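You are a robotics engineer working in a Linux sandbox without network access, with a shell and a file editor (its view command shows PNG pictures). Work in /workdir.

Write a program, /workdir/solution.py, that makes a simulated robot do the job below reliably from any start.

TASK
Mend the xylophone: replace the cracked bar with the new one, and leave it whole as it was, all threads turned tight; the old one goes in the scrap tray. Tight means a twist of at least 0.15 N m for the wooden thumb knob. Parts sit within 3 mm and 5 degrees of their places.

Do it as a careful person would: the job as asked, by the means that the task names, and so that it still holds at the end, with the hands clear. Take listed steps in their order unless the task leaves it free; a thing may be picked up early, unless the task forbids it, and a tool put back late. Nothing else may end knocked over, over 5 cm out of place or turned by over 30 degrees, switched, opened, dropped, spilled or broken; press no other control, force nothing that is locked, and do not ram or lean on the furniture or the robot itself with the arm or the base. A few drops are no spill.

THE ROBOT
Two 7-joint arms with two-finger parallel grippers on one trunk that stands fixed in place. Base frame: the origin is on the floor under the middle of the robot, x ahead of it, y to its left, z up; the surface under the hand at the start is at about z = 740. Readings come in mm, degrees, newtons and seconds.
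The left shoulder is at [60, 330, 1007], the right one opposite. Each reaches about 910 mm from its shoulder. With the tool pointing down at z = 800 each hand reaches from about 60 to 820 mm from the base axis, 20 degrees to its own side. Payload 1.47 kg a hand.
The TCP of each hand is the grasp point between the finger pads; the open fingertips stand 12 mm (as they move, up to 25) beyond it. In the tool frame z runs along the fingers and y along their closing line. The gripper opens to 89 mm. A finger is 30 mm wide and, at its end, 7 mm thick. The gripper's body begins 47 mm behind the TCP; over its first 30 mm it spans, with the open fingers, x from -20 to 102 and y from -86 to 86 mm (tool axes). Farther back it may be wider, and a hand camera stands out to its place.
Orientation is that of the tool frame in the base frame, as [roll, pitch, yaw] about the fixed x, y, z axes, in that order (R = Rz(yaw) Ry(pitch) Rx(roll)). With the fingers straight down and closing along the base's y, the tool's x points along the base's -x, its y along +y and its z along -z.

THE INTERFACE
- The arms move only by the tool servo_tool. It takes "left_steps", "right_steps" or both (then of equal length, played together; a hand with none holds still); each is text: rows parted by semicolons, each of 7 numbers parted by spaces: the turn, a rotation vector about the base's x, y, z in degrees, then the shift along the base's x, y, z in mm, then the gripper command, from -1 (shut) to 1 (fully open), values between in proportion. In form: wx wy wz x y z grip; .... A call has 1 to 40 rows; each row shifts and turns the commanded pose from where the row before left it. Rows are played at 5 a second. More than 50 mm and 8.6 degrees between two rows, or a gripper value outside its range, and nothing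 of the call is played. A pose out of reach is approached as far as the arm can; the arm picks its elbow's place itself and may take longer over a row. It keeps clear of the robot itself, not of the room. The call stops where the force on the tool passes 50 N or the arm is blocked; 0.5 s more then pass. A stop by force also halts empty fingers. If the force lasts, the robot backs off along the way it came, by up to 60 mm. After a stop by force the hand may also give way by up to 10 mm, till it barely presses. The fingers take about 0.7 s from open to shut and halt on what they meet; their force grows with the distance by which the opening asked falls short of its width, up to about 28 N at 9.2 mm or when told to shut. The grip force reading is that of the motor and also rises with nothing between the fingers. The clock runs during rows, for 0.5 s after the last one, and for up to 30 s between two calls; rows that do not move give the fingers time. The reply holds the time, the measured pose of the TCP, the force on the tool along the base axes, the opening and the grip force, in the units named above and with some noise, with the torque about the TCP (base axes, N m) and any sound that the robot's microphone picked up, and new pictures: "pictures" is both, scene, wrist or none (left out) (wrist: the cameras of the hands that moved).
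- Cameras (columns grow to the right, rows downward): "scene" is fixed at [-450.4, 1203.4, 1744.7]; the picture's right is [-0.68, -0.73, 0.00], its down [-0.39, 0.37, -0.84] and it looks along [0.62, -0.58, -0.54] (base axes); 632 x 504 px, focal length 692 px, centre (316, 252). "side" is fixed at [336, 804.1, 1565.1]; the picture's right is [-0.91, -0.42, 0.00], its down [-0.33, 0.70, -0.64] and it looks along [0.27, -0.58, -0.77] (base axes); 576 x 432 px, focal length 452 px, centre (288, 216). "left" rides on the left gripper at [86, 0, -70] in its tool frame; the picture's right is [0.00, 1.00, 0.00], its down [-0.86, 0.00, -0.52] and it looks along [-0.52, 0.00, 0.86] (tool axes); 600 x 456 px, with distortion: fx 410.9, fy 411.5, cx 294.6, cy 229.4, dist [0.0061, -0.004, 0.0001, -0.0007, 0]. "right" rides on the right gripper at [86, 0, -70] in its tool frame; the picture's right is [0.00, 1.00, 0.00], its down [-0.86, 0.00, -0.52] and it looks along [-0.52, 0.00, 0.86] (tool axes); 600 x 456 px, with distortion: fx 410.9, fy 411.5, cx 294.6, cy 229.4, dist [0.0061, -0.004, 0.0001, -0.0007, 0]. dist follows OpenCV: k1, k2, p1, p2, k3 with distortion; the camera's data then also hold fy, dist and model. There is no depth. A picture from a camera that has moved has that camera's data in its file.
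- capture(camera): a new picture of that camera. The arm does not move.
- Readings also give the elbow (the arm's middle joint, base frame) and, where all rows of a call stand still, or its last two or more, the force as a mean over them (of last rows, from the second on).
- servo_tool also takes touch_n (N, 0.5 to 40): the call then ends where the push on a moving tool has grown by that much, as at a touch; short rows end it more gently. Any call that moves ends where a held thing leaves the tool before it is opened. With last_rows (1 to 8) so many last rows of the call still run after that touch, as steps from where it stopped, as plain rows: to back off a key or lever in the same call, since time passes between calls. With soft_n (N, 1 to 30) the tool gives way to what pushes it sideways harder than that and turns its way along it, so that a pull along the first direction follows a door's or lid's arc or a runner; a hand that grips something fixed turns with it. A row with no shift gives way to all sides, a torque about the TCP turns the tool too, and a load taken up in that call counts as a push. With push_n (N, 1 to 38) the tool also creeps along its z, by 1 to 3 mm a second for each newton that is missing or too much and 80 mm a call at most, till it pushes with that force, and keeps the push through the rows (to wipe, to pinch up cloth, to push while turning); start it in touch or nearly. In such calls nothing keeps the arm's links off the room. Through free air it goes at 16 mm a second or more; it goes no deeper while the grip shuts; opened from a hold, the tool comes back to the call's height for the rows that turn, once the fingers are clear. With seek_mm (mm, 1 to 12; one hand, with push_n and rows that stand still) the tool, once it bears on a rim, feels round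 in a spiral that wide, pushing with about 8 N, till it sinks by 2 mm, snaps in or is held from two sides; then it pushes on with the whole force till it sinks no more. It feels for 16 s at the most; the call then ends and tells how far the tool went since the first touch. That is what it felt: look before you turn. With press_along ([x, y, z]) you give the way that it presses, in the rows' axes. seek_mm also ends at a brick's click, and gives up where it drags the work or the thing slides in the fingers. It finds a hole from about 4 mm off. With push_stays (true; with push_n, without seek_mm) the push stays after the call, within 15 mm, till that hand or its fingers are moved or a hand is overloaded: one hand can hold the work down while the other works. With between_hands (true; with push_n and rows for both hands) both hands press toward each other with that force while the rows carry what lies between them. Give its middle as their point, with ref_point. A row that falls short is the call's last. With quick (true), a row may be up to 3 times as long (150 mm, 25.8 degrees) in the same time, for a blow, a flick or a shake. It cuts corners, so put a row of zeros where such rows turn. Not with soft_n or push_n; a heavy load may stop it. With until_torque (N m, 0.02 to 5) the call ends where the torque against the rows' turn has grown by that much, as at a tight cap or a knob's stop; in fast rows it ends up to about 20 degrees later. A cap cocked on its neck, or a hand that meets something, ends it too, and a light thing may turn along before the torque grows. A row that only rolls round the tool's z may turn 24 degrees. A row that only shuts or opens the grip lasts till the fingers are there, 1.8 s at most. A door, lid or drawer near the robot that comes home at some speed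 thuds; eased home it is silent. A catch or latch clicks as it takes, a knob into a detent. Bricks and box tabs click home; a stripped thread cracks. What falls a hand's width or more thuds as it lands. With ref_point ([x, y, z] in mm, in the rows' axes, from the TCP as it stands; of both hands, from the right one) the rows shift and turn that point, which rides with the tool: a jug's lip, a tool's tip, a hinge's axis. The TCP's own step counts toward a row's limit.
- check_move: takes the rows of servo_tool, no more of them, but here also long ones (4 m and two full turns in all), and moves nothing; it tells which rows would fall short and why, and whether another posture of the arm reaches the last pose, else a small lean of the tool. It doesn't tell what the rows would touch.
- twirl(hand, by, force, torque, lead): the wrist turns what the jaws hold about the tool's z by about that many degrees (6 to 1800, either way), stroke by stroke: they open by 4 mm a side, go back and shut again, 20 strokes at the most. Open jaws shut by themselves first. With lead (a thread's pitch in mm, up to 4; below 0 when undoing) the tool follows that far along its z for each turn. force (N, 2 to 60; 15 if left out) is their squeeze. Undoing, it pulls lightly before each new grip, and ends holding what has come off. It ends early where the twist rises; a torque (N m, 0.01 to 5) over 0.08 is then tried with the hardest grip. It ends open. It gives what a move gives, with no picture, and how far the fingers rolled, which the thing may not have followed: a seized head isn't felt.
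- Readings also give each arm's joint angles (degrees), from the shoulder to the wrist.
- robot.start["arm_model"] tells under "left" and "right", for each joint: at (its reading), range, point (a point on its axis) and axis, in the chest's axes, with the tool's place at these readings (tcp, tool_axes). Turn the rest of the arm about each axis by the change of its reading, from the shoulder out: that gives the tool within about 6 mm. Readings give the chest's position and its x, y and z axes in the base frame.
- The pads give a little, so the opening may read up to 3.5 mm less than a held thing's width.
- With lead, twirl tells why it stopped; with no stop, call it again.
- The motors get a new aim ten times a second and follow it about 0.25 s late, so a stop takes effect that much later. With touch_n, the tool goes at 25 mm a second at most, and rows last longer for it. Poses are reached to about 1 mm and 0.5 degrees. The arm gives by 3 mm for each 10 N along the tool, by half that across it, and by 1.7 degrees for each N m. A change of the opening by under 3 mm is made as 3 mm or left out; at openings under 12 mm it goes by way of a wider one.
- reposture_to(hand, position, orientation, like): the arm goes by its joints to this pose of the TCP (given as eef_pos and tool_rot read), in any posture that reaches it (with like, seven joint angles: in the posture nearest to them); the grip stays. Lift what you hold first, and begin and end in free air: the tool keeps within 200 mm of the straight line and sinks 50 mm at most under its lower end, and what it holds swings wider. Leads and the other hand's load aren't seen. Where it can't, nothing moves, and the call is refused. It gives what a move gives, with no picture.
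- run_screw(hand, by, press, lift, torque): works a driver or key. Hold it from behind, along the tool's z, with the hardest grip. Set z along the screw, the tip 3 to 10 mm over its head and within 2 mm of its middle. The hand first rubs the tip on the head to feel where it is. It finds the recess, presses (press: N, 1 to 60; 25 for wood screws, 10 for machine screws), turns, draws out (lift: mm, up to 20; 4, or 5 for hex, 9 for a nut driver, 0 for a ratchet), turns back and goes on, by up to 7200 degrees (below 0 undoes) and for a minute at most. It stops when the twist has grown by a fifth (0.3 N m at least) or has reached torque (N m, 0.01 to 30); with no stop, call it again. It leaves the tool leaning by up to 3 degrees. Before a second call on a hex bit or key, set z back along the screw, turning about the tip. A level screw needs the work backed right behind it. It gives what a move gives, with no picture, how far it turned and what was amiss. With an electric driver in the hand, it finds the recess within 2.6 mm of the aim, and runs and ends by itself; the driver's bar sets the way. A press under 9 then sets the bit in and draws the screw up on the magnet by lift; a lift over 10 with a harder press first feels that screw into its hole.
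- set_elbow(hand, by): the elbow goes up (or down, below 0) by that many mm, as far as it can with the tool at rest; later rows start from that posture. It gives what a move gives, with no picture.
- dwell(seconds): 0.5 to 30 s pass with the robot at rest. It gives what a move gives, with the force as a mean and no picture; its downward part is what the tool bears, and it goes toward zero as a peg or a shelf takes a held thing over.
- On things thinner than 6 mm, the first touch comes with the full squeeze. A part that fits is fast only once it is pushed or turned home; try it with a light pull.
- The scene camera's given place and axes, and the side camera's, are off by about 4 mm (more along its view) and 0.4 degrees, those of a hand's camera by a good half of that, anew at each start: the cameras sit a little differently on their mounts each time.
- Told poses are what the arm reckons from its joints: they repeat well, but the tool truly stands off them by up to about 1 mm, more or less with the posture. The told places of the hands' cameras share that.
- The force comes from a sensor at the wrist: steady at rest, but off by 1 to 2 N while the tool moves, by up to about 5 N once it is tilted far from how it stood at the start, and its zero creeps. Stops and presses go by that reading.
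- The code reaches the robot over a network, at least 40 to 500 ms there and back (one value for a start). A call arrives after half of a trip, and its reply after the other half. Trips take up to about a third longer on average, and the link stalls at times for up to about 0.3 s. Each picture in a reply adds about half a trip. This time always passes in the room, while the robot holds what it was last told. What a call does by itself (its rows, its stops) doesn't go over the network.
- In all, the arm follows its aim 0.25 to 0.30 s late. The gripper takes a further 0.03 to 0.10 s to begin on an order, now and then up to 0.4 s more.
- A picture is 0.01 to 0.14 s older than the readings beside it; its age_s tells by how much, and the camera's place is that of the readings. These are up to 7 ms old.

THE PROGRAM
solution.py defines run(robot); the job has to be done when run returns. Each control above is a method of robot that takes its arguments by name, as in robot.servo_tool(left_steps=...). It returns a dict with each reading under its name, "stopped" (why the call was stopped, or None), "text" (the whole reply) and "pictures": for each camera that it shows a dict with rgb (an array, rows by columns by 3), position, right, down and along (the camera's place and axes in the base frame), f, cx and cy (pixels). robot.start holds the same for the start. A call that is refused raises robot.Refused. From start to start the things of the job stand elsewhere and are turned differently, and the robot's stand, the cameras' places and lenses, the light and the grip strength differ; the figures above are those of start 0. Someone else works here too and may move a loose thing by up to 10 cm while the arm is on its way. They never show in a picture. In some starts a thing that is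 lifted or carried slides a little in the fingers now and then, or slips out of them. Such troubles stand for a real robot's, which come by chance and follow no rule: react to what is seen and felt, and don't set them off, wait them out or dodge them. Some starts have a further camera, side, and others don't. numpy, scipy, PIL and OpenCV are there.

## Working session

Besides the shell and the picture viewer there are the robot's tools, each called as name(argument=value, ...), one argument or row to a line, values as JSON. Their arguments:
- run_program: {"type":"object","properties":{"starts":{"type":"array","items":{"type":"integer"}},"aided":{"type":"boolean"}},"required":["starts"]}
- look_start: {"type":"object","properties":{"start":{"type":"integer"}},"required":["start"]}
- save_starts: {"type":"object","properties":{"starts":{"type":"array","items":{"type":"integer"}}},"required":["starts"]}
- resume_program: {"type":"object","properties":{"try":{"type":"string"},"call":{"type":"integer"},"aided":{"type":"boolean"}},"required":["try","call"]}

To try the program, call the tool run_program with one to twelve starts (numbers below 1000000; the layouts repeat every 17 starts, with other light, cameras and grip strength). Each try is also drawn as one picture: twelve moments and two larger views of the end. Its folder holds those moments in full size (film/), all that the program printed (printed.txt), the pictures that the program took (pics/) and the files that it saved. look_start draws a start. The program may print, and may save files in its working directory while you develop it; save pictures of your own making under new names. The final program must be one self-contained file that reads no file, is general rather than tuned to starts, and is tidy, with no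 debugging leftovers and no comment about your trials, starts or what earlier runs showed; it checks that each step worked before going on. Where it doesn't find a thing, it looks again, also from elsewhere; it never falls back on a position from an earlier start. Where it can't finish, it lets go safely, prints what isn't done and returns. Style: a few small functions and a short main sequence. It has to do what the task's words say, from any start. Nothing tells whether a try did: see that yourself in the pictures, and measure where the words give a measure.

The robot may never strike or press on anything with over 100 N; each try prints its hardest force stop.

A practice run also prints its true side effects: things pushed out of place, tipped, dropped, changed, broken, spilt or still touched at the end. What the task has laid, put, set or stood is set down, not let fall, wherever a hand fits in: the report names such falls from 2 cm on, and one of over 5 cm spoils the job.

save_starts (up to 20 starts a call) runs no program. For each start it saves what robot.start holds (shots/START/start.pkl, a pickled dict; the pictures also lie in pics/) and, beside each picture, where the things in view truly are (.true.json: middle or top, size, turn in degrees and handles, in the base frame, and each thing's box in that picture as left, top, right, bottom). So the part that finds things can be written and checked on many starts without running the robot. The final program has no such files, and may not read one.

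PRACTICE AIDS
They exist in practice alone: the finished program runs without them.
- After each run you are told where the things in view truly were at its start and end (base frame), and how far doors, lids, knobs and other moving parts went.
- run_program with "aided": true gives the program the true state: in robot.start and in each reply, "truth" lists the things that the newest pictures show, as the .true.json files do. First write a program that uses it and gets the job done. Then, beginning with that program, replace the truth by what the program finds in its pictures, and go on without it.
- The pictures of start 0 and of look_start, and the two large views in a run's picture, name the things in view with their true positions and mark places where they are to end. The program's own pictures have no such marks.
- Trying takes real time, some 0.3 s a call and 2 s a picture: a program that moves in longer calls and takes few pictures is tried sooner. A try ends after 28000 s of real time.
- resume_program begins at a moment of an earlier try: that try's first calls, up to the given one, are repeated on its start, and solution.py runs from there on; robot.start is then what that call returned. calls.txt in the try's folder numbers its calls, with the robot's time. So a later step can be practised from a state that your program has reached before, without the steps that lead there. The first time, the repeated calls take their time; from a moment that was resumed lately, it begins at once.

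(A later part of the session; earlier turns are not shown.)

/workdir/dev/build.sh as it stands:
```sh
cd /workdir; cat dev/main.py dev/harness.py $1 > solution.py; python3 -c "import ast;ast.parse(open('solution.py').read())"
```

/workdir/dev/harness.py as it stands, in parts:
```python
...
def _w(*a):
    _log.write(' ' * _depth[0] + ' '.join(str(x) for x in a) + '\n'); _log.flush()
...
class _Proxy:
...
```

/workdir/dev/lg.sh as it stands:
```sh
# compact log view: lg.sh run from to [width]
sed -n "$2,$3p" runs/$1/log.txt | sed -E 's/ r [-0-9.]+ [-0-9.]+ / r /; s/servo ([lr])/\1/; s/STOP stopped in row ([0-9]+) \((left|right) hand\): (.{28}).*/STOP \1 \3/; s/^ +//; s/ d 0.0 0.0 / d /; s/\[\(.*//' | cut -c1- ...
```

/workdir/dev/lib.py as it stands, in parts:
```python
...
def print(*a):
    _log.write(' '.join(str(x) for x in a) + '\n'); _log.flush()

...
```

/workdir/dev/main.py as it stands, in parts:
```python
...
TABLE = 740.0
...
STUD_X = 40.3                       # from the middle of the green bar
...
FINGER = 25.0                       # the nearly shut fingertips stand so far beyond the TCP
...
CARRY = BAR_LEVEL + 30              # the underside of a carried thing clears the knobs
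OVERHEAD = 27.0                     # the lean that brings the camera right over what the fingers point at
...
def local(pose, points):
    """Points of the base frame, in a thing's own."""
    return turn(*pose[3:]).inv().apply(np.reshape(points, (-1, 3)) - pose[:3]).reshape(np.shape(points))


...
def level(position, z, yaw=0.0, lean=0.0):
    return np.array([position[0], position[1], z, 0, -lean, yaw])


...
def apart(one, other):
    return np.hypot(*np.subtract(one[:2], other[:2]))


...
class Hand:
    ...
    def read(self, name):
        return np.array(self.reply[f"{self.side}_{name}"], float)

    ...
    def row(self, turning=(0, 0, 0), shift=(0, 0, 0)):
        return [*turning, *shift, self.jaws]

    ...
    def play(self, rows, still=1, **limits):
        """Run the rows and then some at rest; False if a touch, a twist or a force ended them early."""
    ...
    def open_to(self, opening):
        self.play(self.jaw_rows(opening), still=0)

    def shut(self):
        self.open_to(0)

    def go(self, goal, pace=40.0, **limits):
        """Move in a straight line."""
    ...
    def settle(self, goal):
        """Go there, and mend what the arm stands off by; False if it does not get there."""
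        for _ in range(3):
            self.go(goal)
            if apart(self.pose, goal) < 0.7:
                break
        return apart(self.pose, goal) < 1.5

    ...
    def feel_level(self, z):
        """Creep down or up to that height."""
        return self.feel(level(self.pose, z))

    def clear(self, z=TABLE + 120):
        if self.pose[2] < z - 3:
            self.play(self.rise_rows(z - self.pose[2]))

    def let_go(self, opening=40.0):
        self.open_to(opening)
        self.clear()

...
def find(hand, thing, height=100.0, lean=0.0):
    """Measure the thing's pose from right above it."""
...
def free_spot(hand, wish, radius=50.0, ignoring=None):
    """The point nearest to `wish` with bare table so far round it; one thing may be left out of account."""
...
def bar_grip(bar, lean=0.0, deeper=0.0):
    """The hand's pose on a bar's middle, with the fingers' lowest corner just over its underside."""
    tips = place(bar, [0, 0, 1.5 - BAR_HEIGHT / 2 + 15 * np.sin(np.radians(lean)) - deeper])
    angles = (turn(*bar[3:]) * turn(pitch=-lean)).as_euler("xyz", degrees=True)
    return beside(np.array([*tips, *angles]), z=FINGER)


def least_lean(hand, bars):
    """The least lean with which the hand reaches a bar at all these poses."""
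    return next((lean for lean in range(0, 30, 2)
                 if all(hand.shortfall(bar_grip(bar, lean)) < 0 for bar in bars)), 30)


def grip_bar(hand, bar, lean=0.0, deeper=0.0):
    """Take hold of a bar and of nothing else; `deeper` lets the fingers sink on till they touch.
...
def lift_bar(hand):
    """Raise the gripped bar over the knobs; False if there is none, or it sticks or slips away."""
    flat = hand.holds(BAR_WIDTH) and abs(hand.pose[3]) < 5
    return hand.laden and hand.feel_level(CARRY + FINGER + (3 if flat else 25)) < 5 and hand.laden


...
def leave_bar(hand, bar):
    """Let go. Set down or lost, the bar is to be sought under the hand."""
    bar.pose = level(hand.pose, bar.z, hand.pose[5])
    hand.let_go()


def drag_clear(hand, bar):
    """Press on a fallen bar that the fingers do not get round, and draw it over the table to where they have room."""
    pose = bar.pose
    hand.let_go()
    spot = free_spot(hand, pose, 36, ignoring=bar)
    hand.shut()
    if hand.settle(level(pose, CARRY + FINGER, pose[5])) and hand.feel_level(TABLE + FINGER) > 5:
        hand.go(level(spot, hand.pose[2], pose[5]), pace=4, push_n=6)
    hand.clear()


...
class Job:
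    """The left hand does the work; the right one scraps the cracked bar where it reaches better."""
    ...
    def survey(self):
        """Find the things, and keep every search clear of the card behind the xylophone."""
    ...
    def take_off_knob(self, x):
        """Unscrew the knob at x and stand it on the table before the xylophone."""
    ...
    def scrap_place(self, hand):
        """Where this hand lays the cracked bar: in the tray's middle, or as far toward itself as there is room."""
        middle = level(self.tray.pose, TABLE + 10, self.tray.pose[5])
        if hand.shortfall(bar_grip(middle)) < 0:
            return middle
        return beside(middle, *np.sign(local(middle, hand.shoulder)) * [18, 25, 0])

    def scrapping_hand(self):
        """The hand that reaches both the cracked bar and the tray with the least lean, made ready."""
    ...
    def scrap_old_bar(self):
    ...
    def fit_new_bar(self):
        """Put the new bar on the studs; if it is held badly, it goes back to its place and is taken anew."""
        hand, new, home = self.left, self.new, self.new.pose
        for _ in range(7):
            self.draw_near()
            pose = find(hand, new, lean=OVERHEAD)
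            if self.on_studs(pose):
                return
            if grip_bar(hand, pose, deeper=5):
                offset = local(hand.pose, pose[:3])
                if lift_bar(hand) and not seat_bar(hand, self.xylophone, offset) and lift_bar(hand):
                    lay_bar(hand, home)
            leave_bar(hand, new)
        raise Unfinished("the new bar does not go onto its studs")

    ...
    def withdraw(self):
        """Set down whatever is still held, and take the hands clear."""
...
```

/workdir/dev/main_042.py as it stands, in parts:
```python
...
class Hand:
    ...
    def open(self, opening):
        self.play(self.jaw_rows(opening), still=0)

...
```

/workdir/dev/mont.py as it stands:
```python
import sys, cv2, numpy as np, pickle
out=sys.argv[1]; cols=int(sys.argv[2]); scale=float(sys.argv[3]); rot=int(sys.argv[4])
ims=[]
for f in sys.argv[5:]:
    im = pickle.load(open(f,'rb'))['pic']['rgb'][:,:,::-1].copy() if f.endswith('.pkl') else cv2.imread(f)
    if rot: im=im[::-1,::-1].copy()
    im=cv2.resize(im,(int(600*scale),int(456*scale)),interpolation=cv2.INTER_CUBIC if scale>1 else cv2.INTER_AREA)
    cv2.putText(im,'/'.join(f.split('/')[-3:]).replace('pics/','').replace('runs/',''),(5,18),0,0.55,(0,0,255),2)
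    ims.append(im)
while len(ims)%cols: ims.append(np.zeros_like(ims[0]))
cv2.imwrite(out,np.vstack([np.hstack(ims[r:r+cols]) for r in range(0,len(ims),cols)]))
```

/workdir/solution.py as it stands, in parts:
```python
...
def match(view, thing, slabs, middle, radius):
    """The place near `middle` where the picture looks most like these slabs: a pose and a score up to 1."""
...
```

```bash
cd /workdir; python3 - <<'EOF'
s=open('dev/main.py').read()
s=s.replace('''    """Press on a fallen bar that the fingers do not get round, and draw it over the table to where they have room."""
    pose = bar.pose
    hand.let_go()
    spot = free_spot(hand, pose, 36, ignoring=bar)
    hand.shut()
    if hand.settle(level(pose, CARRY + FINGER, pose[5])) and hand.feel_level(TABLE + FINGER) > 5:
        hand.go(level(spot, hand.pose[2], pose[5]), pace=4, push_n=6)
    hand.clear()
''','''    """Press on a bar that has fallen on the table, and draw it to where the fingers have room round it."""
    pose = bar.pose
    hand.let_go()
    spot = free_spot(hand, pose, 36, ignoring=bar)
    if pose[2] < TABLE + 22 and apart(spot, pose) < 60:
        hand.shut()
        if hand.settle(level(pose, CARRY + FINGER, pose[5])) and hand.feel_level(TABLE + FINGER) > 5:
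            hand.go(level(spot, hand.pose[2], pose[5]), pace=4, push_n=6)
    hand.clear()
    hand.go(level(pose, hand.pose[2], pose[5]))
''')
s=s.replace('''            if grip_bar(hand, pose, deeper=5):
                offset = local(hand.pose, pose[:3])
''','''            if not grip_bar(hand, pose, deeper=5):
                drag_clear(hand, new)
            else:
                offset = local(hand.pose, pose[:3])
''')
open('dev/main.py','w').write(s)
EOF
cat > dev/e_drop2.py <<'EOF'

# ---- development only: let both bars fall again and again along their paths
import zlib as _z
def _drop(hand, bar, a, b, far):
    pose = find(hand, bar, lean=OVERHEAD)
    way = (b - a)[:3] * [1, 1, 0]; total = np.linalg.norm(way); way /= total
    share = far / total
    at = a + (b - a) * share
    lean = least_lean(hand, [pose, a, b])
    if not (grip_bar(hand, pose, lean, 3) and lift_bar(hand)):
        leave_bar(hand, bar); return False
    grip = bar_grip(at, lean); grip[2] = hand.pose[2]
    run_up = min(far, 50)
    hand.go(grip - [*(way * run_up), 0, 0, 0], pace=25)
    if not hand.laden:
        leave_bar(hand, bar); return False
    step = way * run_up / 2
    hand.play([hand.row(shift=step)] + [[0, 0, 0, *step, 44 / 44.5 - 1], [0, 0, 0, *step, 44 / 44.5 - 1]], still=0) if hand.open_to is not None else None
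    hand.jaws = 44 / 44.5 - 1
    _w('DROP', bar.name, round(far), hand.pose)
    leave_bar(hand, bar)
    return True
def run(robot):
    rng = np.random.default_rng(_z.crc32(robot.start['pictures']['scene']['rgb'].tobytes()))
    robot = _Proxy(robot); job = Job(robot); out = []
    try:
        job.survey(); home = job.new.pose.copy()
        job.take_off_knob(-STUD_X); job.take_off_knob(STUD_X)
        hand = job.scrapping_hand(); job.scrapping_hand = lambda: hand
        job.scrap_old_bar()
        for bar, h, again in ((job.old, hand, job.scrap_old_bar), (job.new, job.left, job.fit_new_bar)):
            for i in range(4):
                a, b = (job.xylophone.pose, job.scrap_place(h)) if bar is job.old else (home, job.xylophone.pose)
                far = 20 + (apart(a, b) - 40) * (i + rng.uniform()) / 4
                h.open_to(89)
                if _drop(h, bar, a, b, far): out.append(f'{bar.name[0]}{far:.0f}@{_n[0]}')
                if bar is job.new:
                    keep = job.new.pose; job.fit_new_bar()
                else: again()
                out.append(f'ok@{_n[0]}')
    except Unfinished as e:
        out.append(f'FAIL {e}@{_n[0]}')
    except Exception as e:
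        _w(_tb.format_exc()); out.append('CRASH ' + repr(e))
    print(*out)
    job.withdraw()
EOF
sh dev/build.sh dev/e_drop2.py
```

```text
(no output)
```

run_program(
  starts=[300,301,302,303,304,305,306,307,308,309],
)

```text
start 300: the program ran to its end; ended at 977 s after 495 calls; force stops 0; side effects: none; picture: runs/053_start300/film.png
truly, at the start (base frame, mm): toy xylophone middle [535.0, 78.0, 765.0], turned -90.0 degrees; red bar middle [535.0, 186.0, 776.0], turned -90.0 degrees; orange bar middle [535.0, 132.0, 776.0], turned -90.0 degrees; yellow bar middle [535.0, 78.0, 776.0], turned -90.0 degrees; new bar middle [526.0, 366.0, 758.0], turned -82.0 degrees; blue bar middle [535.0, -30.0, 776.0], turned -90.0 degrees; wooden thumb knob middle [485.0, 186.0, 790.0], turned -90.0 degrees; wooden thumb knob middle [584.0, 186.0, 790.0], turned -90.0 degrees; wooden thumb knob middle [488.0, 132.0, 790.0], turned -90.0 degrees; wooden thumb knob middle [581.0, 132.0, 790.0], turned -90.0 degrees; wooden thumb knob middle [491.0, 78.0, 790.0], turned -90.0 degrees; wooden thumb knob middle [578.0, 78.0, 790.0], turned -90.0 degrees; wooden thumb knob middle [494.0, 24.0, 790.0], turned -90.0 degrees; wooden thumb knob middle [575.0, 24.0, 790.0], turned -90.0 degrees; wooden thumb knob middle [497.0, -30.0, 790.0], turned -90.0 degrees; wooden thumb knob middle [572.0, -30.0, 790.0], turned -90.0 degrees
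truly, at the end (base frame, mm): toy xylophone middle [533.0, 78.0, 765.0], turned -91.0 degrees; red bar middle [534.0, 186.0, 776.0], turned -91.0 degrees; orange bar middle [534.0, 132.0, 776.0], turned -91.0 degrees; yellow bar middle [533.0, 78.0, 776.0], turned -91.0 degrees; new bar middle [531.0, 161.0, 787.0], turned -87.0 degrees; blue bar middle [532.0, -30.0, 776.0], turned -91.0 degrees; wooden thumb knob middle [484.0, 187.0, 790.0], turned -90.0 degrees; wooden thumb knob middle [584.0, 186.0, 790.0], turned -90.0 degrees; wooden thumb knob middle [487.0, 133.0, 790.0], turned -90.0 degrees; wooden thumb knob middle [580.0, 132.0, 790.0], turned -90.0 degrees; wooden thumb knob middle [490.0, 79.0, 790.0], turned -90.0 degrees; wooden thumb knob middle [577.0, 78.0, 790.0], turned -90.0 degrees; wooden thumb knob middle [404.0, -6.0, 748.0], turned 52.0 degrees; wooden thumb knob middle [403.0, 58.0, 748.0], turned 39.0 degrees; wooden thumb knob middle [495.0, -29.0, 790.0], turned -90.0 degrees; wooden thumb knob middle [569.0, -30.0, 790.0], turned -91.0 degrees
A part slipped out of the left hand.
A part slipped out of the left hand.
c46@150 ok@177 c76@191 ok@218 c143@232 ok@258 c236@270 ok@279 n57@291 ok@365 n120@378 ok@444 n173@457 FAIL the new bar was not found@493

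start 301: the program ran to its end; ended at 1097 s after 608 calls; force stops 0; side effects: none; picture: runs/053_start301/film.png
truly, at the start (base frame, mm): toy xylophone middle [605.0, 149.0, 765.0], turned -90.0 degrees; red bar middle [605.0, 257.0, 776.0], turned -90.0 degrees; orange bar middle [605.0, 203.0, 776.0], turned -90.0 degrees; yellow bar middle [605.0, 149.0, 776.0], turned -90.0 degrees; new bar middle [610.0, 435.0, 758.0], turned -83.0 degrees; blue bar middle [605.0, 41.0, 776.0], turned -90.0 degrees; wooden thumb knob middle [555.0, 257.0, 790.0], turned -90.0 degrees; wooden thumb knob middle [655.0, 257.0, 790.0], turned -90.0 degrees; wooden thumb knob middle [559.0, 203.0, 790.0], turned -90.0 degrees; wooden thumb knob middle [652.0, 203.0, 790.0], turned -90.0 degrees; wooden thumb knob middle [562.0, 149.0, 790.0], turned -90.0 degrees; wooden thumb knob middle [649.0, 149.0, 790.0], turned -90.0 degrees; wooden thumb knob middle [565.0, 95.0, 790.0], turned -90.0 degrees; wooden thumb knob middle [646.0, 95.0, 790.0], turned -90.0 degrees; wooden thumb knob middle [568.0, 41.0, 790.0], turned -90.0 degrees; wooden thumb knob middle [643.0, 41.0, 790.0], turned -90.0 degrees
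truly, at the end (base frame, mm): toy xylophone middle [606.0, 148.0, 765.0], turned -90.0 degrees; red bar middle [606.0, 256.0, 776.0], turned -90.0 degrees; orange bar middle [606.0, 202.0, 776.0], turned -90.0 degrees; yellow bar middle [606.0, 148.0, 776.0], turned -90.0 degrees; new bar middle [624.0, 113.0, 785.0], turned -90.0 degrees; blue bar middle [606.0, 40.0, 776.0], turned -90.0 degrees; wooden thumb knob middle [556.0, 256.0, 790.0], turned -90.0 degrees; wooden thumb knob middle [656.0, 256.0, 790.0], turned -90.0 degrees; wooden thumb knob middle [559.0, 202.0, 790.0], turned -90.0 degrees; wooden thumb knob middle [653.0, 202.0, 790.0], turned -90.0 degrees; wooden thumb knob middle [563.0, 148.0, 790.0], turned -90.0 degrees; wooden thumb knob middle [650.0, 148.0, 790.0], turned -90.0 degrees; wooden thumb knob middle [477.0, 61.0, 748.0], turned 44.0 degrees; wooden thumb knob middle [478.0, 125.0, 748.0], turned 50.0 degrees; wooden thumb knob middle [569.0, 40.0, 790.0], turned -90.0 degrees; wooden thumb knob middle [644.0, 40.0, 790.0], turned -90.0 degrees
c47@137 ok@162 c82@174 ok@215 c154@227 ok@251 c198@263 ok@329 n77@342 ok@386 n115@399 ok@421 n217@434 ok@474 n287@487 FAIL the new bar does not go onto its studs@606

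start 302: the program ran to its end; ended at 642 s after 299 calls; force stops 0; side effects: none; picture: runs/053_start302/film.png
truly, at the start (base frame, mm): toy xylophone middle [711.0, 184.0, 765.0], turned -90.0 degrees; red bar middle [711.0, 292.0, 776.0], turned -90.0 degrees; orange bar middle [711.0, 238.0, 776.0], turned -90.0 degrees; yellow bar middle [711.0, 184.0, 776.0], turned -90.0 degrees; new bar middle [710.0, 469.0, 758.0], turned -100.0 degrees; blue bar middle [711.0, 76.0, 776.0], turned -90.0 degrees; wooden thumb knob middle [662.0, 292.0, 790.0], turned -90.0 degrees; wooden thumb knob middle [761.0, 292.0, 790.0], turned -90.0 degrees; wooden thumb knob middle [665.0, 238.0, 790.0], turned -90.0 degrees; wooden thumb knob middle [758.0, 238.0, 790.0], turned -90.0 degrees; wooden thumb knob middle [668.0, 184.0, 790.0], turned -90.0 degrees; wooden thumb knob middle [755.0, 184.0, 790.0], turned -90.0 degrees; wooden thumb knob middle [671.0, 130.0, 790.0], turned -90.0 degrees; wooden thumb knob middle [752.0, 130.0, 790.0], turned -90.0 degrees; wooden thumb knob middle [674.0, 76.0, 790.0], turned -90.0 degrees; wooden thumb knob middle [749.0, 76.0, 790.0], turned -90.0 degrees
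truly, at the end (base frame, mm): toy xylophone middle [690.0, 189.0, 765.0], turned -90.0 degrees; red bar middle [691.0, 297.0, 776.0], turned -90.0 degrees; orange bar middle [690.0, 243.0, 776.0], turned -90.0 degrees; yellow bar middle [690.0, 189.0, 776.0], turned -90.0 degrees; new bar middle [710.0, 469.0, 758.0], turned -100.0 degrees; blue bar middle [689.0, 81.0, 776.0], turned -90.0 degrees; wooden thumb knob middle [641.0, 297.0, 790.0], turned -90.0 degrees; wooden thumb knob middle [740.0, 297.0, 790.0], turned -90.0 degrees; wooden thumb knob middle [644.0, 243.0, 790.0], turned -90.0 degrees; wooden thumb knob middle [737.0, 243.0, 790.0], turned -90.0 degrees; wooden thumb knob middle [646.0, 189.0, 790.0], turned -90.0 degrees; wooden thumb knob middle [733.0, 189.0, 790.0], turned -90.0 degrees; wooden thumb knob middle [561.0, 105.0, 748.0], turned 52.0 degrees; wooden thumb knob middle [562.0, 168.0, 748.0], turned 53.0 degrees; wooden thumb knob middle [652.0, 81.0, 790.0], turned -90.0 degrees; wooden thumb knob middle [727.0, 81.0, 790.0], turned -90.0 degrees
c31@147 FAIL the cracked bar does not get into the tray@297

start 303: the program ran to its end; ended at 568 s after 291 calls; force stops 0; side effects: none; picture: runs/053_start303/film.png
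truly, at the start (base frame, mm): toy xylophone middle [535.0, 78.0, 765.0], turned -90.0 degrees; red bar middle [535.0, 186.0, 776.0], turned -90.0 degrees; orange bar middle [535.0, 132.0, 776.0], turned -90.0 degrees; yellow bar middle [535.0, 78.0, 776.0], turned -90.0 degrees; new bar middle [531.0, 380.0, 758.0], turned -74.0 degrees; blue bar middle [535.0, -30.0, 776.0], turned -90.0 degrees; wooden thumb knob middle [485.0, 186.0, 790.0], turned -90.0 degrees; wooden thumb knob middle [584.0, 186.0, 790.0], turned -90.0 degrees; wooden thumb knob middle [488.0, 132.0, 790.0], turned -90.0 degrees; wooden thumb knob middle [581.0, 132.0, 790.0], turned -90.0 degrees; wooden thumb knob middle [491.0, 78.0, 790.0], turned -90.0 degrees; wooden thumb knob middle [578.0, 78.0, 790.0], turned -90.0 degrees; wooden thumb knob middle [494.0, 24.0, 790.0], turned -90.0 degrees; wooden thumb knob middle [575.0, 24.0, 790.0], turned -90.0 degrees; wooden thumb knob middle [497.0, -30.0, 790.0], turned -90.0 degrees; wooden thumb knob middle [572.0, -30.0, 790.0], turned -90.0 degrees
truly, at the end (base frame, mm): toy xylophone middle [535.0, 77.0, 765.0], turned -90.0 degrees; red bar middle [535.0, 185.0, 776.0], turned -90.0 degrees; orange bar middle [535.0, 131.0, 776.0], turned -90.0 degrees; yellow bar middle [535.0, 77.0, 776.0], turned -90.0 degrees; new bar middle [531.0, 380.0, 758.0], turned -74.0 degrees; blue bar middle [535.0, -31.0, 776.0], turned -90.0 degrees; wooden thumb knob middle [485.0, 185.0, 790.0], turned -90.0 degrees; wooden thumb knob middle [584.0, 185.0, 790.0], turned -90.0 degrees; wooden thumb knob middle [488.0, 131.0, 790.0], turned -90.0 degrees; wooden thumb knob middle [582.0, 131.0, 790.0], turned -90.0 degrees; wooden thumb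 knob middle [492.0, 77.0, 790.0], turned -90.0 degrees; wooden thumb knob middle [579.0, 77.0, 790.0], turned -90.0 degrees; wooden thumb knob middle [405.0, -9.0, 748.0], turned 52.0 degrees; wooden thumb knob middle [405.0, 54.0, 748.0], turned 39.0 degrees; wooden thumb knob middle [498.0, -31.0, 790.0], turned -90.0 degrees; wooden thumb knob middle [573.0, -31.0, 790.0], turned -90.0 degrees
c23@135 FAIL the cracked bar does not get into the tray@289

start 304: the program ran to its end; ended at 936 s after 477 calls; force stops 0; side effects: none; picture: runs/053_start304/film.png
truly, at the start (base frame, mm): toy xylophone middle [641.0, 43.0, 765.0], turned -90.0 degrees; red bar middle [641.0, 151.0, 776.0], turned -90.0 degrees; orange bar middle [641.0, 97.0, 776.0], turned -90.0 degrees; yellow bar middle [641.0, 43.0, 776.0], turned -90.0 degrees; new bar middle [626.0, 341.0, 758.0], turned -106.0 degrees; blue bar middle [641.0, -65.0, 776.0], turned -90.0 degrees; wooden thumb knob middle [591.0, 151.0, 790.0], turned -90.0 degrees; wooden thumb knob middle [690.0, 151.0, 790.0], turned -90.0 degrees; wooden thumb knob middle [594.0, 97.0, 790.0], turned -90.0 degrees; wooden thumb knob middle [687.0, 97.0, 790.0], turned -90.0 degrees; wooden thumb knob middle [597.0, 43.0, 790.0], turned -90.0 degrees; wooden thumb knob middle [684.0, 43.0, 790.0], turned -90.0 degrees; wooden thumb knob middle [600.0, -11.0, 790.0], turned -90.0 degrees; wooden thumb knob middle [681.0, -11.0, 790.0], turned -90.0 degrees; wooden thumb knob middle [603.0, -65.0, 790.0], turned -90.0 degrees; wooden thumb knob middle [678.0, -65.0, 790.0], turned -90.0 degrees
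truly, at the end (base frame, mm): toy xylophone middle [635.0, 47.0, 765.0], turned -89.0 degrees; red bar middle [634.0, 155.0, 776.0], turned -89.0 degrees; orange bar middle [635.0, 101.0, 776.0], turned -89.0 degrees; yellow bar middle [635.0, 47.0, 776.0], turned -89.0 degrees; new bar middle [636.0, 321.0, 754.0], turned -106.0 degrees; blue bar middle [636.0, -61.0, 776.0], turned -89.0 degrees; wooden thumb knob middle [584.0, 155.0, 790.0], turned -89.0 degrees; wooden thumb knob middle [684.0, 156.0, 790.0], turned -89.0 degrees; wooden thumb knob middle [681.0, 102.0, 790.0], turned -89.0 degrees; wooden thumb knob middle [592.0, 47.0, 790.0], turned -89.0 degrees; wooden thumb knob middle [679.0, 48.0, 790.0], turned -89.0 degrees; wooden thumb knob middle [505.0, -37.0, 748.0], turned 53.0 degrees; wooden thumb knob middle [507.0, 25.0, 748.0], turned 41.0 degrees; wooden thumb knob middle [599.0, -61.0, 790.0], turned -89.0 degrees; wooden thumb knob middle [673.0, -61.0, 790.0], turned -90.0 degrees; cracked bar middle [636.0, -208.0, 750.0], turned 95.0 degrees
A part slipped out of the right hand.
c57@159 ok@184 c115@197 ok@222 c140@234 ok@284 c218@299 ok@308 n56@320 FAIL the new bar does not go onto its studs@475

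start 305: the program ran to its end; ended at 1215 s after 582 calls; force stops 0; side effects: none; picture: runs/053_start305/film.png
truly, at the start (base frame, mm): toy xylophone middle [641.0, 113.0, 765.0], turned -90.0 degrees; red bar middle [641.0, 221.0, 776.0], turned -90.0 degrees; orange bar middle [641.0, 167.0, 776.0], turned -90.0 degrees; yellow bar middle [641.0, 113.0, 776.0], turned -90.0 degrees; new bar middle [621.0, 404.0, 758.0], turned -85.0 degrees; blue bar middle [641.0, 5.0, 776.0], turned -90.0 degrees; wooden thumb knob middle [591.0, 221.0, 790.0], turned -90.0 degrees; wooden thumb knob middle [690.0, 221.0, 790.0], turned -90.0 degrees; wooden thumb knob middle [594.0, 167.0, 790.0], turned -90.0 degrees; wooden thumb knob middle [687.0, 167.0, 790.0], turned -90.0 degrees; wooden thumb knob middle [597.0, 113.0, 790.0], turned -90.0 degrees; wooden thumb knob middle [684.0, 113.0, 790.0], turned -90.0 degrees; wooden thumb knob middle [600.0, 59.0, 790.0], turned -90.0 degrees; wooden thumb knob middle [681.0, 59.0, 790.0], turned -90.0 degrees; wooden thumb knob middle [603.0, 5.0, 790.0], turned -90.0 degrees; wooden thumb knob middle [678.0, 5.0, 790.0], turned -90.0 degrees
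truly, at the end (base frame, mm): toy xylophone middle [640.0, 115.0, 765.0], turned -90.0 degrees; red bar middle [640.0, 223.0, 776.0], turned -90.0 degrees; orange bar middle [640.0, 169.0, 776.0], turned -90.0 degrees; yellow bar middle [640.0, 115.0, 776.0], turned -90.0 degrees; new bar middle [639.0, 76.0, 786.0], turned 90.0 degrees; blue bar middle [640.0, 7.0, 776.0], turned -90.0 degrees; wooden thumb knob middle [591.0, 223.0, 790.0], turned -90.0 degrees; wooden thumb knob middle [690.0, 222.0, 790.0], turned -90.0 degrees; wooden thumb knob middle [594.0, 169.0, 790.0], turned -90.0 degrees; wooden thumb knob middle [687.0, 168.0, 790.0], turned -90.0 degrees; wooden thumb knob middle [597.0, 115.0, 790.0], turned -90.0 degrees; wooden thumb knob middle [684.0, 114.0, 790.0], turned -90.0 degrees; wooden thumb knob middle [511.0, 27.0, 748.0], turned 42.0 degrees; wooden thumb knob middle [510.0, 91.0, 748.0], turned 48.0 degrees; wooden thumb knob middle [603.0, 7.0, 790.0], turned -90.0 degrees; wooden thumb knob middle [677.0, 6.0, 790.0], turned -90.0 degrees
A part slipped out of the right hand.
c39@148 ok@191 c73@204 ok@246 c170@258 ok@302 c184@316 ok@346 n81@358 ok@379 n170@392 ok@412 n181@425 ok@445 n267@458 FAIL the new bar does not go onto its studs@580

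start 306: the program ran to its end; ended at 818 s after 364 calls; force stops 0; side effects: none; picture: runs/053_start306/film.png
truly, at the start (base frame, mm): toy xylophone middle [641.0, 255.0, 765.0], turned -90.0 degrees; red bar middle [641.0, 363.0, 776.0], turned -90.0 degrees; orange bar middle [641.0, 309.0, 776.0], turned -90.0 degrees; yellow bar middle [641.0, 255.0, 776.0], turned -90.0 degrees; new bar middle [647.0, 557.0, 758.0], turned -98.0 degrees; blue bar middle [641.0, 147.0, 776.0], turned -90.0 degrees; wooden thumb knob middle [591.0, 363.0, 790.0], turned -90.0 degrees; wooden thumb knob middle [690.0, 363.0, 790.0], turned -90.0 degrees; wooden thumb knob middle [594.0, 309.0, 790.0], turned -90.0 degrees; wooden thumb knob middle [687.0, 309.0, 790.0], turned -90.0 degrees; wooden thumb knob middle [597.0, 255.0, 790.0], turned -90.0 degrees; wooden thumb knob middle [684.0, 255.0, 790.0], turned -90.0 degrees; wooden thumb knob middle [600.0, 201.0, 790.0], turned -90.0 degrees; wooden thumb knob middle [681.0, 201.0, 790.0], turned -90.0 degrees; wooden thumb knob middle [603.0, 147.0, 790.0], turned -90.0 degrees; wooden thumb knob middle [678.0, 147.0, 790.0], turned -90.0 degrees
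truly, at the end (base frame, mm): toy xylophone middle [640.0, 257.0, 765.0], turned -90.0 degrees; red bar middle [641.0, 365.0, 776.0], turned -90.0 degrees; orange bar middle [640.0, 311.0, 776.0], turned -90.0 degrees; yellow bar middle [640.0, 257.0, 776.0], turned -90.0 degrees; new bar middle [654.0, 337.0, 787.0], turned -144.0 degrees; blue bar middle [639.0, 149.0, 776.0], turned -90.0 degrees; wooden thumb knob middle [591.0, 365.0, 790.0], turned -90.0 degrees; wooden thumb knob middle [690.0, 364.0, 790.0], turned -90.0 degrees; wooden thumb knob middle [594.0, 311.0, 790.0], turned -90.0 degrees; wooden thumb knob middle [687.0, 310.0, 790.0], turned -90.0 degrees; wooden thumb knob middle [596.0, 257.0, 790.0], turned -90.0 degrees; wooden thumb knob middle [683.0, 256.0, 790.0], turned -90.0 degrees; wooden thumb knob middle [509.0, 171.0, 748.0], turned 54.0 degrees; wooden thumb knob middle [511.0, 236.0, 748.0], turned 46.0 degrees; wooden thumb knob middle [602.0, 149.0, 790.0], turned -90.0 degrees; wooden thumb knob middle [676.0, 149.0, 790.0], turned -90.0 degrees
A part slipped out of the left hand.
c51@137 ok@161 c83@174 ok@199 c157@211 ok@255 c227@270 ok@276 n39@288 FAIL the new bar was not found@362

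start 307: the program ran to its end; ended at 1133 s after 536 calls; force stops 0; side effects: none; picture: runs/053_start307/film.png
truly, at the start (base frame, mm): toy xylophone middle [676.0, 78.0, 765.0], turned -90.0 degrees; red bar middle [676.0, 186.0, 776.0], turned -90.0 degrees; orange bar middle [676.0, 132.0, 776.0], turned -90.0 degrees; yellow bar middle [676.0, 78.0, 776.0], turned -90.0 degrees; new bar middle [668.0, 365.0, 758.0], turned -100.0 degrees; blue bar middle [676.0, -30.0, 776.0], turned -90.0 degrees; wooden thumb knob middle [626.0, 186.0, 790.0], turned -90.0 degrees; wooden thumb knob middle [726.0, 186.0, 790.0], turned -90.0 degrees; wooden thumb knob middle [629.0, 132.0, 790.0], turned -90.0 degrees; wooden thumb knob middle [723.0, 132.0, 790.0], turned -90.0 degrees; wooden thumb knob middle [632.0, 78.0, 790.0], turned -90.0 degrees; wooden thumb knob middle [719.0, 78.0, 790.0], turned -90.0 degrees; wooden thumb knob middle [636.0, 24.0, 790.0], turned -90.0 degrees; wooden thumb knob middle [716.0, 24.0, 790.0], turned -90.0 degrees; wooden thumb knob middle [639.0, -30.0, 790.0], turned -90.0 degrees; wooden thumb knob middle [713.0, -30.0, 790.0], turned -90.0 degrees
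truly, at the end (base frame, mm): toy xylophone middle [655.0, 89.0, 765.0], turned -90.0 degrees; red bar middle [654.0, 197.0, 776.0], turned -90.0 degrees; orange bar middle [654.0, 143.0, 776.0], turned -90.0 degrees; yellow bar middle [655.0, 89.0, 776.0], turned -90.0 degrees; new bar middle [654.0, 336.0, 754.0], turned 79.0 degrees; blue bar middle [655.0, -19.0, 776.0], turned -90.0 degrees; wooden thumb knob middle [604.0, 197.0, 790.0], turned -90.0 degrees; wooden thumb knob middle [704.0, 198.0, 790.0], turned -90.0 degrees; wooden thumb knob middle [608.0, 143.0, 790.0], turned -90.0 degrees; wooden thumb knob middle [701.0, 144.0, 790.0], turned -90.0 degrees; wooden thumb knob middle [611.0, 89.0, 790.0], turned -90.0 degrees; wooden thumb knob middle [698.0, 90.0, 790.0], turned -90.0 degrees; wooden thumb knob middle [526.0, 1.0, 748.0], turned 42.0 degrees; wooden thumb knob middle [525.0, 65.0, 748.0], turned 44.0 degrees; wooden thumb knob middle [618.0, -19.0, 790.0], turned -90.0 degrees; wooden thumb knob middle [692.0, -18.0, 790.0], turned -90.0 degrees
c60@157 ok@186 c93@199 ok@242 c127@254 ok@299 c186@313 ok@378 n49@390 FAIL the new bar does not go onto its studs@534

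start 308: the program ran to its end; ended at 953 s after 411 calls; force stops 0; side effects: none; picture: runs/053_start308/film.png
truly, at the start (base frame, mm): toy xylophone middle [605.0, 7.0, 765.0], turned -90.0 degrees; red bar middle [605.0, 115.0, 776.0], turned -90.0 degrees; orange bar middle [605.0, 61.0, 776.0], turned -90.0 degrees; yellow bar middle [605.0, 7.0, 776.0], turned -90.0 degrees; new bar middle [602.0, 309.0, 758.0], turned -101.0 degrees; blue bar middle [605.0, -101.0, 776.0], turned -90.0 degrees; wooden thumb knob middle [555.0, 115.0, 790.0], turned -90.0 degrees; wooden thumb knob middle [655.0, 115.0, 790.0], turned -90.0 degrees; wooden thumb knob middle [559.0, 61.0, 790.0], turned -90.0 degrees; wooden thumb knob middle [652.0, 61.0, 790.0], turned -90.0 degrees; wooden thumb knob middle [562.0, 7.0, 790.0], turned -90.0 degrees; wooden thumb knob middle [649.0, 7.0, 790.0], turned -90.0 degrees; wooden thumb knob middle [565.0, -47.0, 790.0], turned -90.0 degrees; wooden thumb knob middle [646.0, -47.0, 790.0], turned -90.0 degrees; wooden thumb knob middle [568.0, -101.0, 790.0], turned -90.0 degrees; wooden thumb knob middle [643.0, -101.0, 790.0], turned -90.0 degrees
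truly, at the end (base frame, mm): toy xylophone middle [604.0, 10.0, 765.0], turned -90.0 degrees; red bar middle [604.0, 118.0, 776.0], turned -90.0 degrees; orange bar middle [604.0, 64.0, 776.0], turned -90.0 degrees; yellow bar middle [604.0, 10.0, 776.0], turned -90.0 degrees; new bar middle [603.0, 41.0, 787.0], turned 49.0 degrees; blue bar middle [605.0, -98.0, 776.0], turned -90.0 degrees; wooden thumb knob middle [554.0, 118.0, 790.0], turned -90.0 degrees; wooden thumb knob middle [654.0, 118.0, 790.0], turned -90.0 degrees; wooden thumb knob middle [558.0, 64.0, 790.0], turned -90.0 degrees; wooden thumb knob middle [651.0, 64.0, 790.0], turned -90.0 degrees; wooden thumb knob middle [561.0, 10.0, 790.0], turned -90.0 degrees; wooden thumb knob middle [648.0, 10.0, 790.0], turned -90.0 degrees; wooden thumb knob middle [476.0, -78.0, 748.0], turned 50.0 degrees; wooden thumb knob middle [476.0, -15.0, 748.0], turned 53.0 degrees; wooden thumb knob middle [568.0, -98.0, 790.0], turned -90.0 degrees; wooden thumb knob middle [642.0, -98.0, 790.0], turned -90.0 degrees
A part slipped out of the right hand.
A part slipped out of the left hand.
c58@147 ok@172 ok@192 c150@206 ok@215 c180@227 ok@234 n70@247 ok@313 ok@328 n249@341 FAIL the new bar was not found@409

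start 309: the program ran to its end; ended at 933 s after 428 calls; force stops 0; side effects: none; picture: runs/053_start309/film.png
truly, at the start (base frame, mm): toy xylophone middle [638.0, 117.0, 765.0], turned -98.0 degrees; red bar middle [652.0, 224.0, 776.0], turned -98.0 degrees; orange bar middle [645.0, 171.0, 776.0], turned -98.0 degrees; yellow bar middle [638.0, 117.0, 776.0], turned -98.0 degrees; new bar middle [640.0, 405.0, 758.0], turned -94.0 degrees; blue bar middle [623.0, 10.0, 776.0], turned -98.0 degrees; wooden thumb knob middle [603.0, 231.0, 790.0], turned -98.0 degrees; wooden thumb knob middle [701.0, 218.0, 790.0], turned -98.0 degrees; wooden thumb knob middle [599.0, 177.0, 790.0], turned -98.0 degrees; wooden thumb knob middle [691.0, 164.0, 790.0], turned -98.0 degrees; wooden thumb knob middle [594.0, 123.0, 790.0], turned -98.0 degrees; wooden thumb knob middle [681.0, 111.0, 790.0], turned -98.0 degrees; wooden thumb knob middle [590.0, 69.0, 790.0], turned -98.0 degrees; wooden thumb knob middle [670.0, 58.0, 790.0], turned -98.0 degrees; wooden thumb knob middle [586.0, 15.0, 790.0], turned -98.0 degrees; wooden thumb knob middle [660.0, 5.0, 790.0], turned -98.0 degrees
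truly, at the end (base frame, mm): toy xylophone middle [638.0, 118.0, 765.0], turned -98.0 degrees; red bar middle [653.0, 225.0, 776.0], turned -98.0 degrees; orange bar middle [645.0, 171.0, 776.0], turned -98.0 degrees; yellow bar middle [638.0, 118.0, 776.0], turned -98.0 degrees; new bar middle [634.0, 202.0, 787.0], turned -152.0 degrees; blue bar middle [623.0, 11.0, 776.0], turned -98.0 degrees; wooden thumb knob middle [603.0, 232.0, 790.0], turned -98.0 degrees; wooden thumb knob middle [702.0, 218.0, 790.0], turned -98.0 degrees; wooden thumb knob middle [599.0, 178.0, 790.0], turned -98.0 degrees; wooden thumb knob middle [691.0, 165.0, 790.0], turned -98.0 degrees; wooden thumb knob middle [595.0, 124.0, 790.0], turned -98.0 degrees; wooden thumb knob middle [681.0, 112.0, 790.0], turned -98.0 degrees; wooden thumb knob middle [497.0, 50.0, 748.0], turned 41.0 degrees; wooden thumb knob middle [506.0, 115.0, 748.0], turned 46.0 degrees; wooden thumb knob middle [586.0, 16.0, 790.0], turned -98.0 degrees; wooden thumb knob middle [660.0, 6.0, 790.0], turned -98.0 degrees
c41@148 ok@173 c91@187 ok@208 c172@223 ok@288 c198@300 ok@325 n41@338 ok@360 n157@373 ok@395 n222@408 FAIL the new bar was not found@426
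```

```bash
cd /workdir; cp dev/main_043.py solution.py; cat > dev/lastpics.py <<'EOF'
# for each run: the hand picture in which the bar was last measured close up
import sys,glob,re,os,subprocess
files=[]
for run in sys.argv[1:]:
    L=open(f'runs/{run}/log.txt').read().split('\n')
    caps=[(int(m[1]),m[2]) for l in L for m in [re.match(r'\s*#(\d+) capture (\w+)',l)] if m]
    pics=sorted(p for p in glob.glob(f'runs/{run}/pics/*.png') if not os.path.basename(p).startswith('000'))
    print(run,len(caps),len(pics))
    best=None
    for l in L:
        m=re.search(r'< match \(pic(\d+), (new|cracked) bar\) = .*, ([\d.]+)\)',l)
        if m and float(m[3])>0.25: best=int(m[1])
    pics.sort(key=lambda p:int(os.path.basename(p).split('_')[0]))
    idx=[i for i,(n,c) in enumerate(caps) if n==best]
    if idx and idx[0]<len(pics): files.append(pics[idx[0]])
print(*files)
EOF
python3 dev/lastpics.py $(cd runs; ls -d 053_*); ls runs/053_start300/pics | tail -5
```

```text
053_start300 88 88
053_start301 98 98
053_start302 41 41
053_start303 41 41
053_start304 72 72
053_start305 92 92
053_start306 62 62
053_start307 82 82
053_start308 74 74
053_start309 77 77
runs/053_start300/pics/533_left.png runs/053_start301/pics/650_left.png runs/053_start302/pics/326_left.png runs/053_start303/pics/315_left.png runs/053_start304/pics/510_left.png runs/053_start305/pics/623_left.png runs/053_start306/pics/397_scene.png runs/053_start307/pics/573_left.png runs/053_start308/pics/455_left.png runs/053_start309/pics/463_left.png
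543_left.png
545_left.json
545_left.png
547_left.json
547_left.png
```

```bash
cd /workdir; cat > dev/afterdrop.py <<'EOF'
# for each run: the first two hand pictures after the last DROP, and the last one with a bar match
import sys,glob,re,os
files=[]
for run in sys.argv[1:]:
    L=open(f'runs/{run}/log.txt').read().split('\n')
    pics=sorted((p for p in glob.glob(f'runs/{run}/pics/*.png') if not os.path.basename(p).startswith('000')),key=lambda p:int(os.path.basename(p).split('_')[0]))
    caps=[int(m[1]) for l in L for m in [re.match(r'\s*#(\d+) capture',l)] if m]
    d=max(i for i,l in enumerate(L) if 'DROP' in l)
    ms=[(int(m[1]),float(m[3])) for l in L[d:] for m in [re.search(r'< match \(pic(\d+), (new|cracked) bar\) = .*, ([\d.]+)\)',l)] if m]
    ms=[n for n,s in ms if 'left' in pics[caps.index(n)] or 'right' in pics[caps.index(n)]]
    files+=[pics[caps.index(ms[0])]]
print(*files)
EOF
python3 dev/mont.py /tmp/m.png 4 0.6 1 $(python3 dev/afterdrop.py $(cd runs; ls -d 053_*))
```

```text
(no output)
```

View /tmp/m.png

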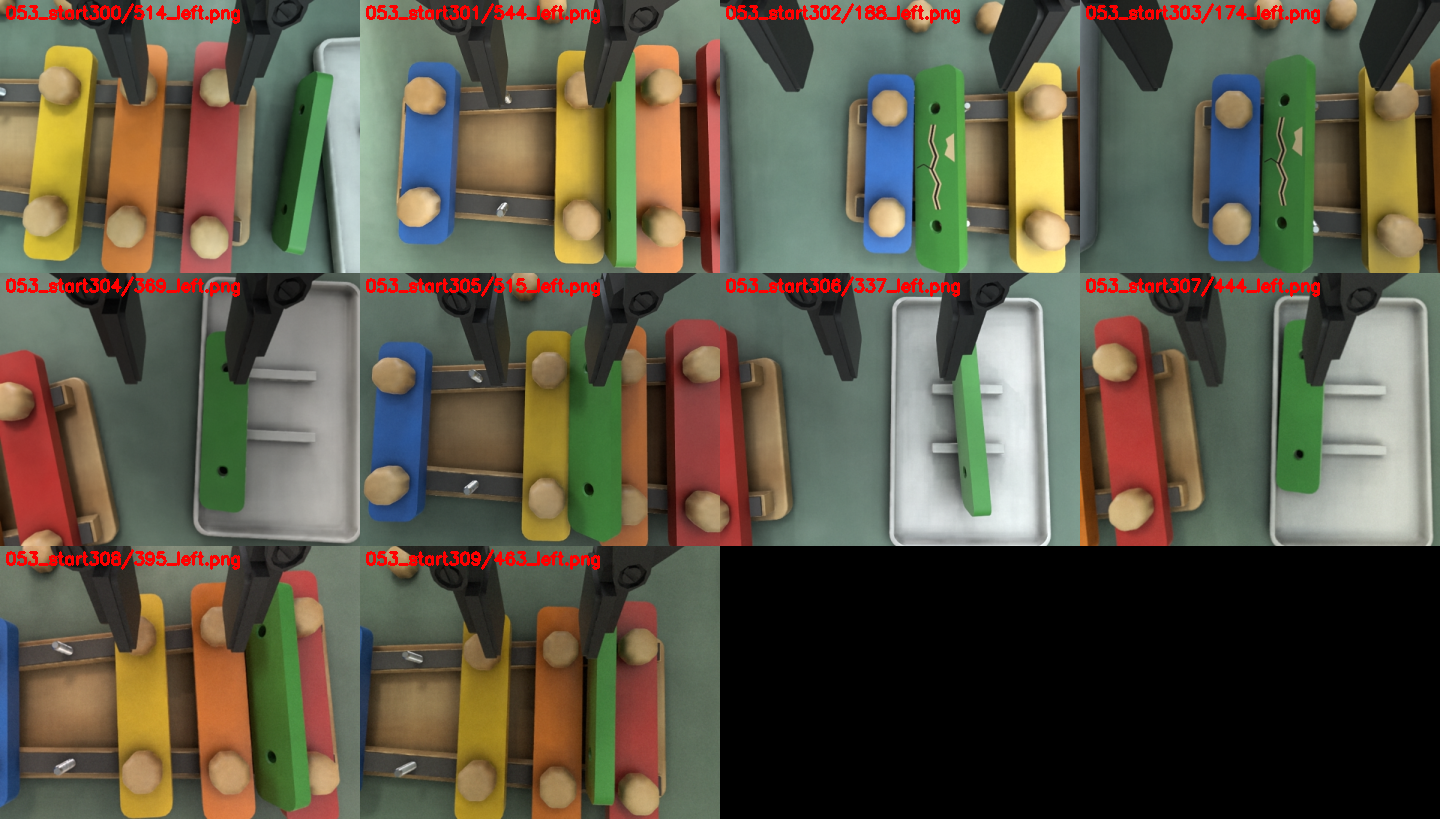

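```bash
cd /workdir; cat > dev/story.py <<'EOF'
# short story of what followed the last DROP
import sys,re
n=int(sys.argv[1])
for run in sys.argv[2:]:
    L=open(f'runs/{run}/log.txt').read().split('\n')
    d=max(i for i,l in enumerate(L) if 'DROP' in l); out=[]; infind=None
    for l in L[d:]:
        s=l.strip()
        if s.startswith('> find'): infind='bar' in s
        if s.startswith('< find') and infind: out.append('F'+re.sub(r'\s+',' ',re.sub(r'\.\d*','',s[s.index('['):])).replace('[ ','['))
        m=re.search(r'match \(pic\d+, (new|cracked) bar\) = .*, ([\d.]+)\)',s)
        if m and float(m[2])<0.4: out.append('m'+m[2][1:])
        m=re.match(r'< (grip_bar|lift_bar|seat_bar)  = (\w)',s)
        if m: out.append(m[1][:4]+m[2])
        if s.startswith('< lay_bar'): out.append('lay')
        if 'left the tool' in s: out.append('SLIP')
        m=re.search(r'p (\S+) (\S+) (\S+) .*op (\S+) STOP.*force on the tool',s)
        if m: out.append('z'+m[3][:3])
        m=re.search(r'servo . 1 d 0.0 0.0 0.0 0.0 .*op (\S+)',s)
        if m and 1<float(m[1])<39: out.append('op'+m[1][:2])
        if 'push_n' in s: out.append('drag')
    print(run[4:],' '.join(out[:n]))
EOF
python3 dev/story.py 26 $(cd runs; ls -d 053_*)
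```

```text
start300 F[528 260 765 90 0 -6 ] z778 op12 gripT gripT liftT seatF liftT z832 op17 lay m.00 m.18 m.00 m.00 m.00 m.21 m.00
start301 F[619 168 765 90 0 0 ] z806 op12 gripT gripT liftT seatF op12 liftT z825 op17 lay F[598 110 784 -36 -0 0] z805 op12 gripT gripT liftF F[582 110 765 90 0 0 ] z818 gripF gripF F[590 119 774 -1 -0 0 ] z807 gripF F[584 108 765 90 0 0 ]
start302 m.35 F[691 117 784 38 0 0] z809 op11 gripT gripT liftT z782 op17 lay F[684 -41 745 0 0 5] z771 op38 gripF F[684 -39 745 -0 -0 5] z771 op38 gripF F[684 -38 746 -0 0 5] z794 gripF F[684 -36 745 -0 0 6] z770 op38 gripF z776
start303 m.36 F[531 3 784 37 -0 -1] z806 op12 gripT gripT liftT z777 op17 lay F[503 -130 746 0 1 2] z792 gripF z776 F[503 -126 746 0 -3 2] z784 gripF z776 F[502 -124 745 0 -3 2] z784 gripF z776 F[502 -124 746 0 -1 2] z784 gripF z776
start304 F[627 296 753 17 0 -15] z770 gripF z785 F[628 299 753 17 -0 -15] z771 gripF z785 F[629 303 753 17 -0 -16 ] z770 gripF z785 F[631 306 753 17 -0 -15] z770 gripF z785 F[632 309 753 17 -0 -16 ] z770 gripF z785 F[634 313 753 17 0 -15] z770 gripF z785 F[635 316 753 17 0 -15] z770
start305 m.37 F[635 144 792 48 -0 -0] z805 op12 gripT gripT liftT seatF liftT z833 op17 lay F[637 76 785 -39 -0 0 ] z805 op12 gripT gripT liftT seatF liftT z833 op17 lay F[640 74 785 -43 0 -0] z805 op12
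start306 F[644 552 765 90 0 -6 ] z768 op11 gripT gripT liftT seatF liftT op17 lay F[647 489 746 0 -0 -8] z776 gripF z776 F[648 476 746 -0 -0 -7 ] z770 op34 gripT liftT SLIP seatF liftF m.30 m.00 m.23 m.21
start307 F[649 325 753 16 1 -11] z782 z778 gripF gripF F[651 314 753 15 1 -10] z769 gripF z784 F[652 318 753 16 1 -10] z770 gripF z785 F[652 321 753 16 1 -10] z770 gripF z785 F[653 326 753 17 1 -10] z770 gripF z785 F[652 329 753 15 1 -10] z770 gripF z785 F[653 332 753 17 1 -10]
start308 F[615 96 765 90 0 0 ] z805 op12 gripT gripT z807 liftF F[614 95 765 90 0 0 ] z805 op12 gripT gripT liftT seatF liftT z825 op17 lay F[590 33 792 -54 -0 0 ] z806 op12 gripT gripT liftT seatF liftT
start309 m.36 m.00 m.00 m.24 m.25 m.07 m.08 m.00
```

```bash
cd /workdir; f() { ls runs/$1/pics/*_$2.png | sort -t/ -k4 -n | tail -$3 | head -$4; }; python3 dev/mont.py /tmp/m.png 4 0.6 1 $(f 053_start302 left 3 2) $(f 053_start303 left 3 2) $(f 053_start304 left 2 2) $(f 053_start306 left 12 2);  grep -n "DROP" runs/053_start303/log.txt runs/053_start302/log.txt;  n=$(grep -n DROP runs/053_start303/log.txt | cut -d: -f1); sh dev/lg.sh 053_start303 $n $((n+110)) 130 | grep -A14 '> lay_bar' | head -14; grep '< find' runs/053_start303/log.txt | tail -2;  grep '< free_spot' runs/053_start303/log.txt | tail -2; grep '< find' runs/053_start302/log.txt | tail -2;  grep '< free_spot' runs/053_start302/log.txt | tail -2; grep '> lay_bar' runs/053_start302/log.txt | tail -1
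```

```text
runs/053_start303/log.txt:248:DROP cracked bar 23 [528.4 -11.  832.6   0.2   0.2   0.6]
runs/053_start302/log.txt:269:DROP cracked bar 31 [681.6  91.4 834.5   0.1 -15.9   0.3]
> lay_bar (left, [ 486.7 -204.5 750. 0. -0. 2.3], 0) 
#149 353.7 l 10 d -44.2 -220.5 0.0 3.5 | p 503.6 -134.1 855.5 r 0.9 J 54 68 -12 49 F -0.3 0.4 -0.5 T -0.01 op 12.2  left hand out 
#150 361.1 l 39 d -96.7 0.0 | p 504.1 -134.4 777.0 r 0.9 J 55 68 -11 51 F 0.0 0.4 -0.1 T 0.0 op 12.2 STOP 34 the force on the tool
#151 362.2 l 1 d 0.0 0.0 | p 504.0 -134.4 776.9 r 0.9 J 55 68 -11 51 F -0.3 0.4 0.0 T 0.0 op 17.1 
#152 364.2 l 10 d 0.3 -16.9 41.7 0.0 | p 502.4 -143.6 804.3 r 0.9 J 54 75 -11 50 F -0.2 0.3 0.0 T 0.0 op 17.1  left hand out of re
< lay_bar  = None
> leave_bar (left, cracked bar) 
#153 365.3 l 1 d 0.0 0.0 | p 502.4 -143.6 804.3 r 0.9 J 54 75 -11 50 F -0.1 0.3 -0.2 T 0.0 op 40.3 
#154 366.5 l 4 d 55.7 0.0 | p 501.1 -142.4 822.9 r 0.8 J 54 76 -12 50 F 0.1 0.7 -0.1 T 0.02 op 40.3  left hand out of reach, appro
< leave_bar  = None
#155 367.8 l 1 d 0.0 0.0 | p 501.2 -142.5 823.2 r 0.8 J 54 76 -12 50 F 0.2 0.6 0.1 T 0.02 op 88.9 
> find (left, scrap tray, 220) {'lean': 20}
#156 369.1 l 3 d 36.8 0.0 | p 500.4 -142.2 843.3 r 0.7 J 54 72 -12 49 F -0.2 0.3 -0.1 T 0.0 op 88.9  left hand out of reach, appro
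#157 371.1 l 6 d -69.9 -89.6 117.8 -2.2 | p 430.1 -231.2 961.7 r 2.2 J 74 35 -18 65 F 0.1 0.6 0.0 T -0.02 op 88.9 
 < find  = [ 507.3 -233.8 754.3 -0. -0. 2.1]
 < find  = [ 505.1 -125.7 746. 0. 0.4 2.7]
  < free_spot  = [ 503.4 -125.1 740. ]
  < free_spot  = [ 505.1 -125.7 740. ]
 < find  = [ 701. -126.1 754.2 -0. 0. 6.2]
 < find  = [688.3 -19.1 746.5 0. 0.7 6.9]
  < free_spot  = [685.1 -19.7 740. ]
  < free_spot  = [686.3 -13.1 740. ]
 > lay_bar (left, [ 679.1 -109.1 750. 0. -0. 6. ], 16) 
```

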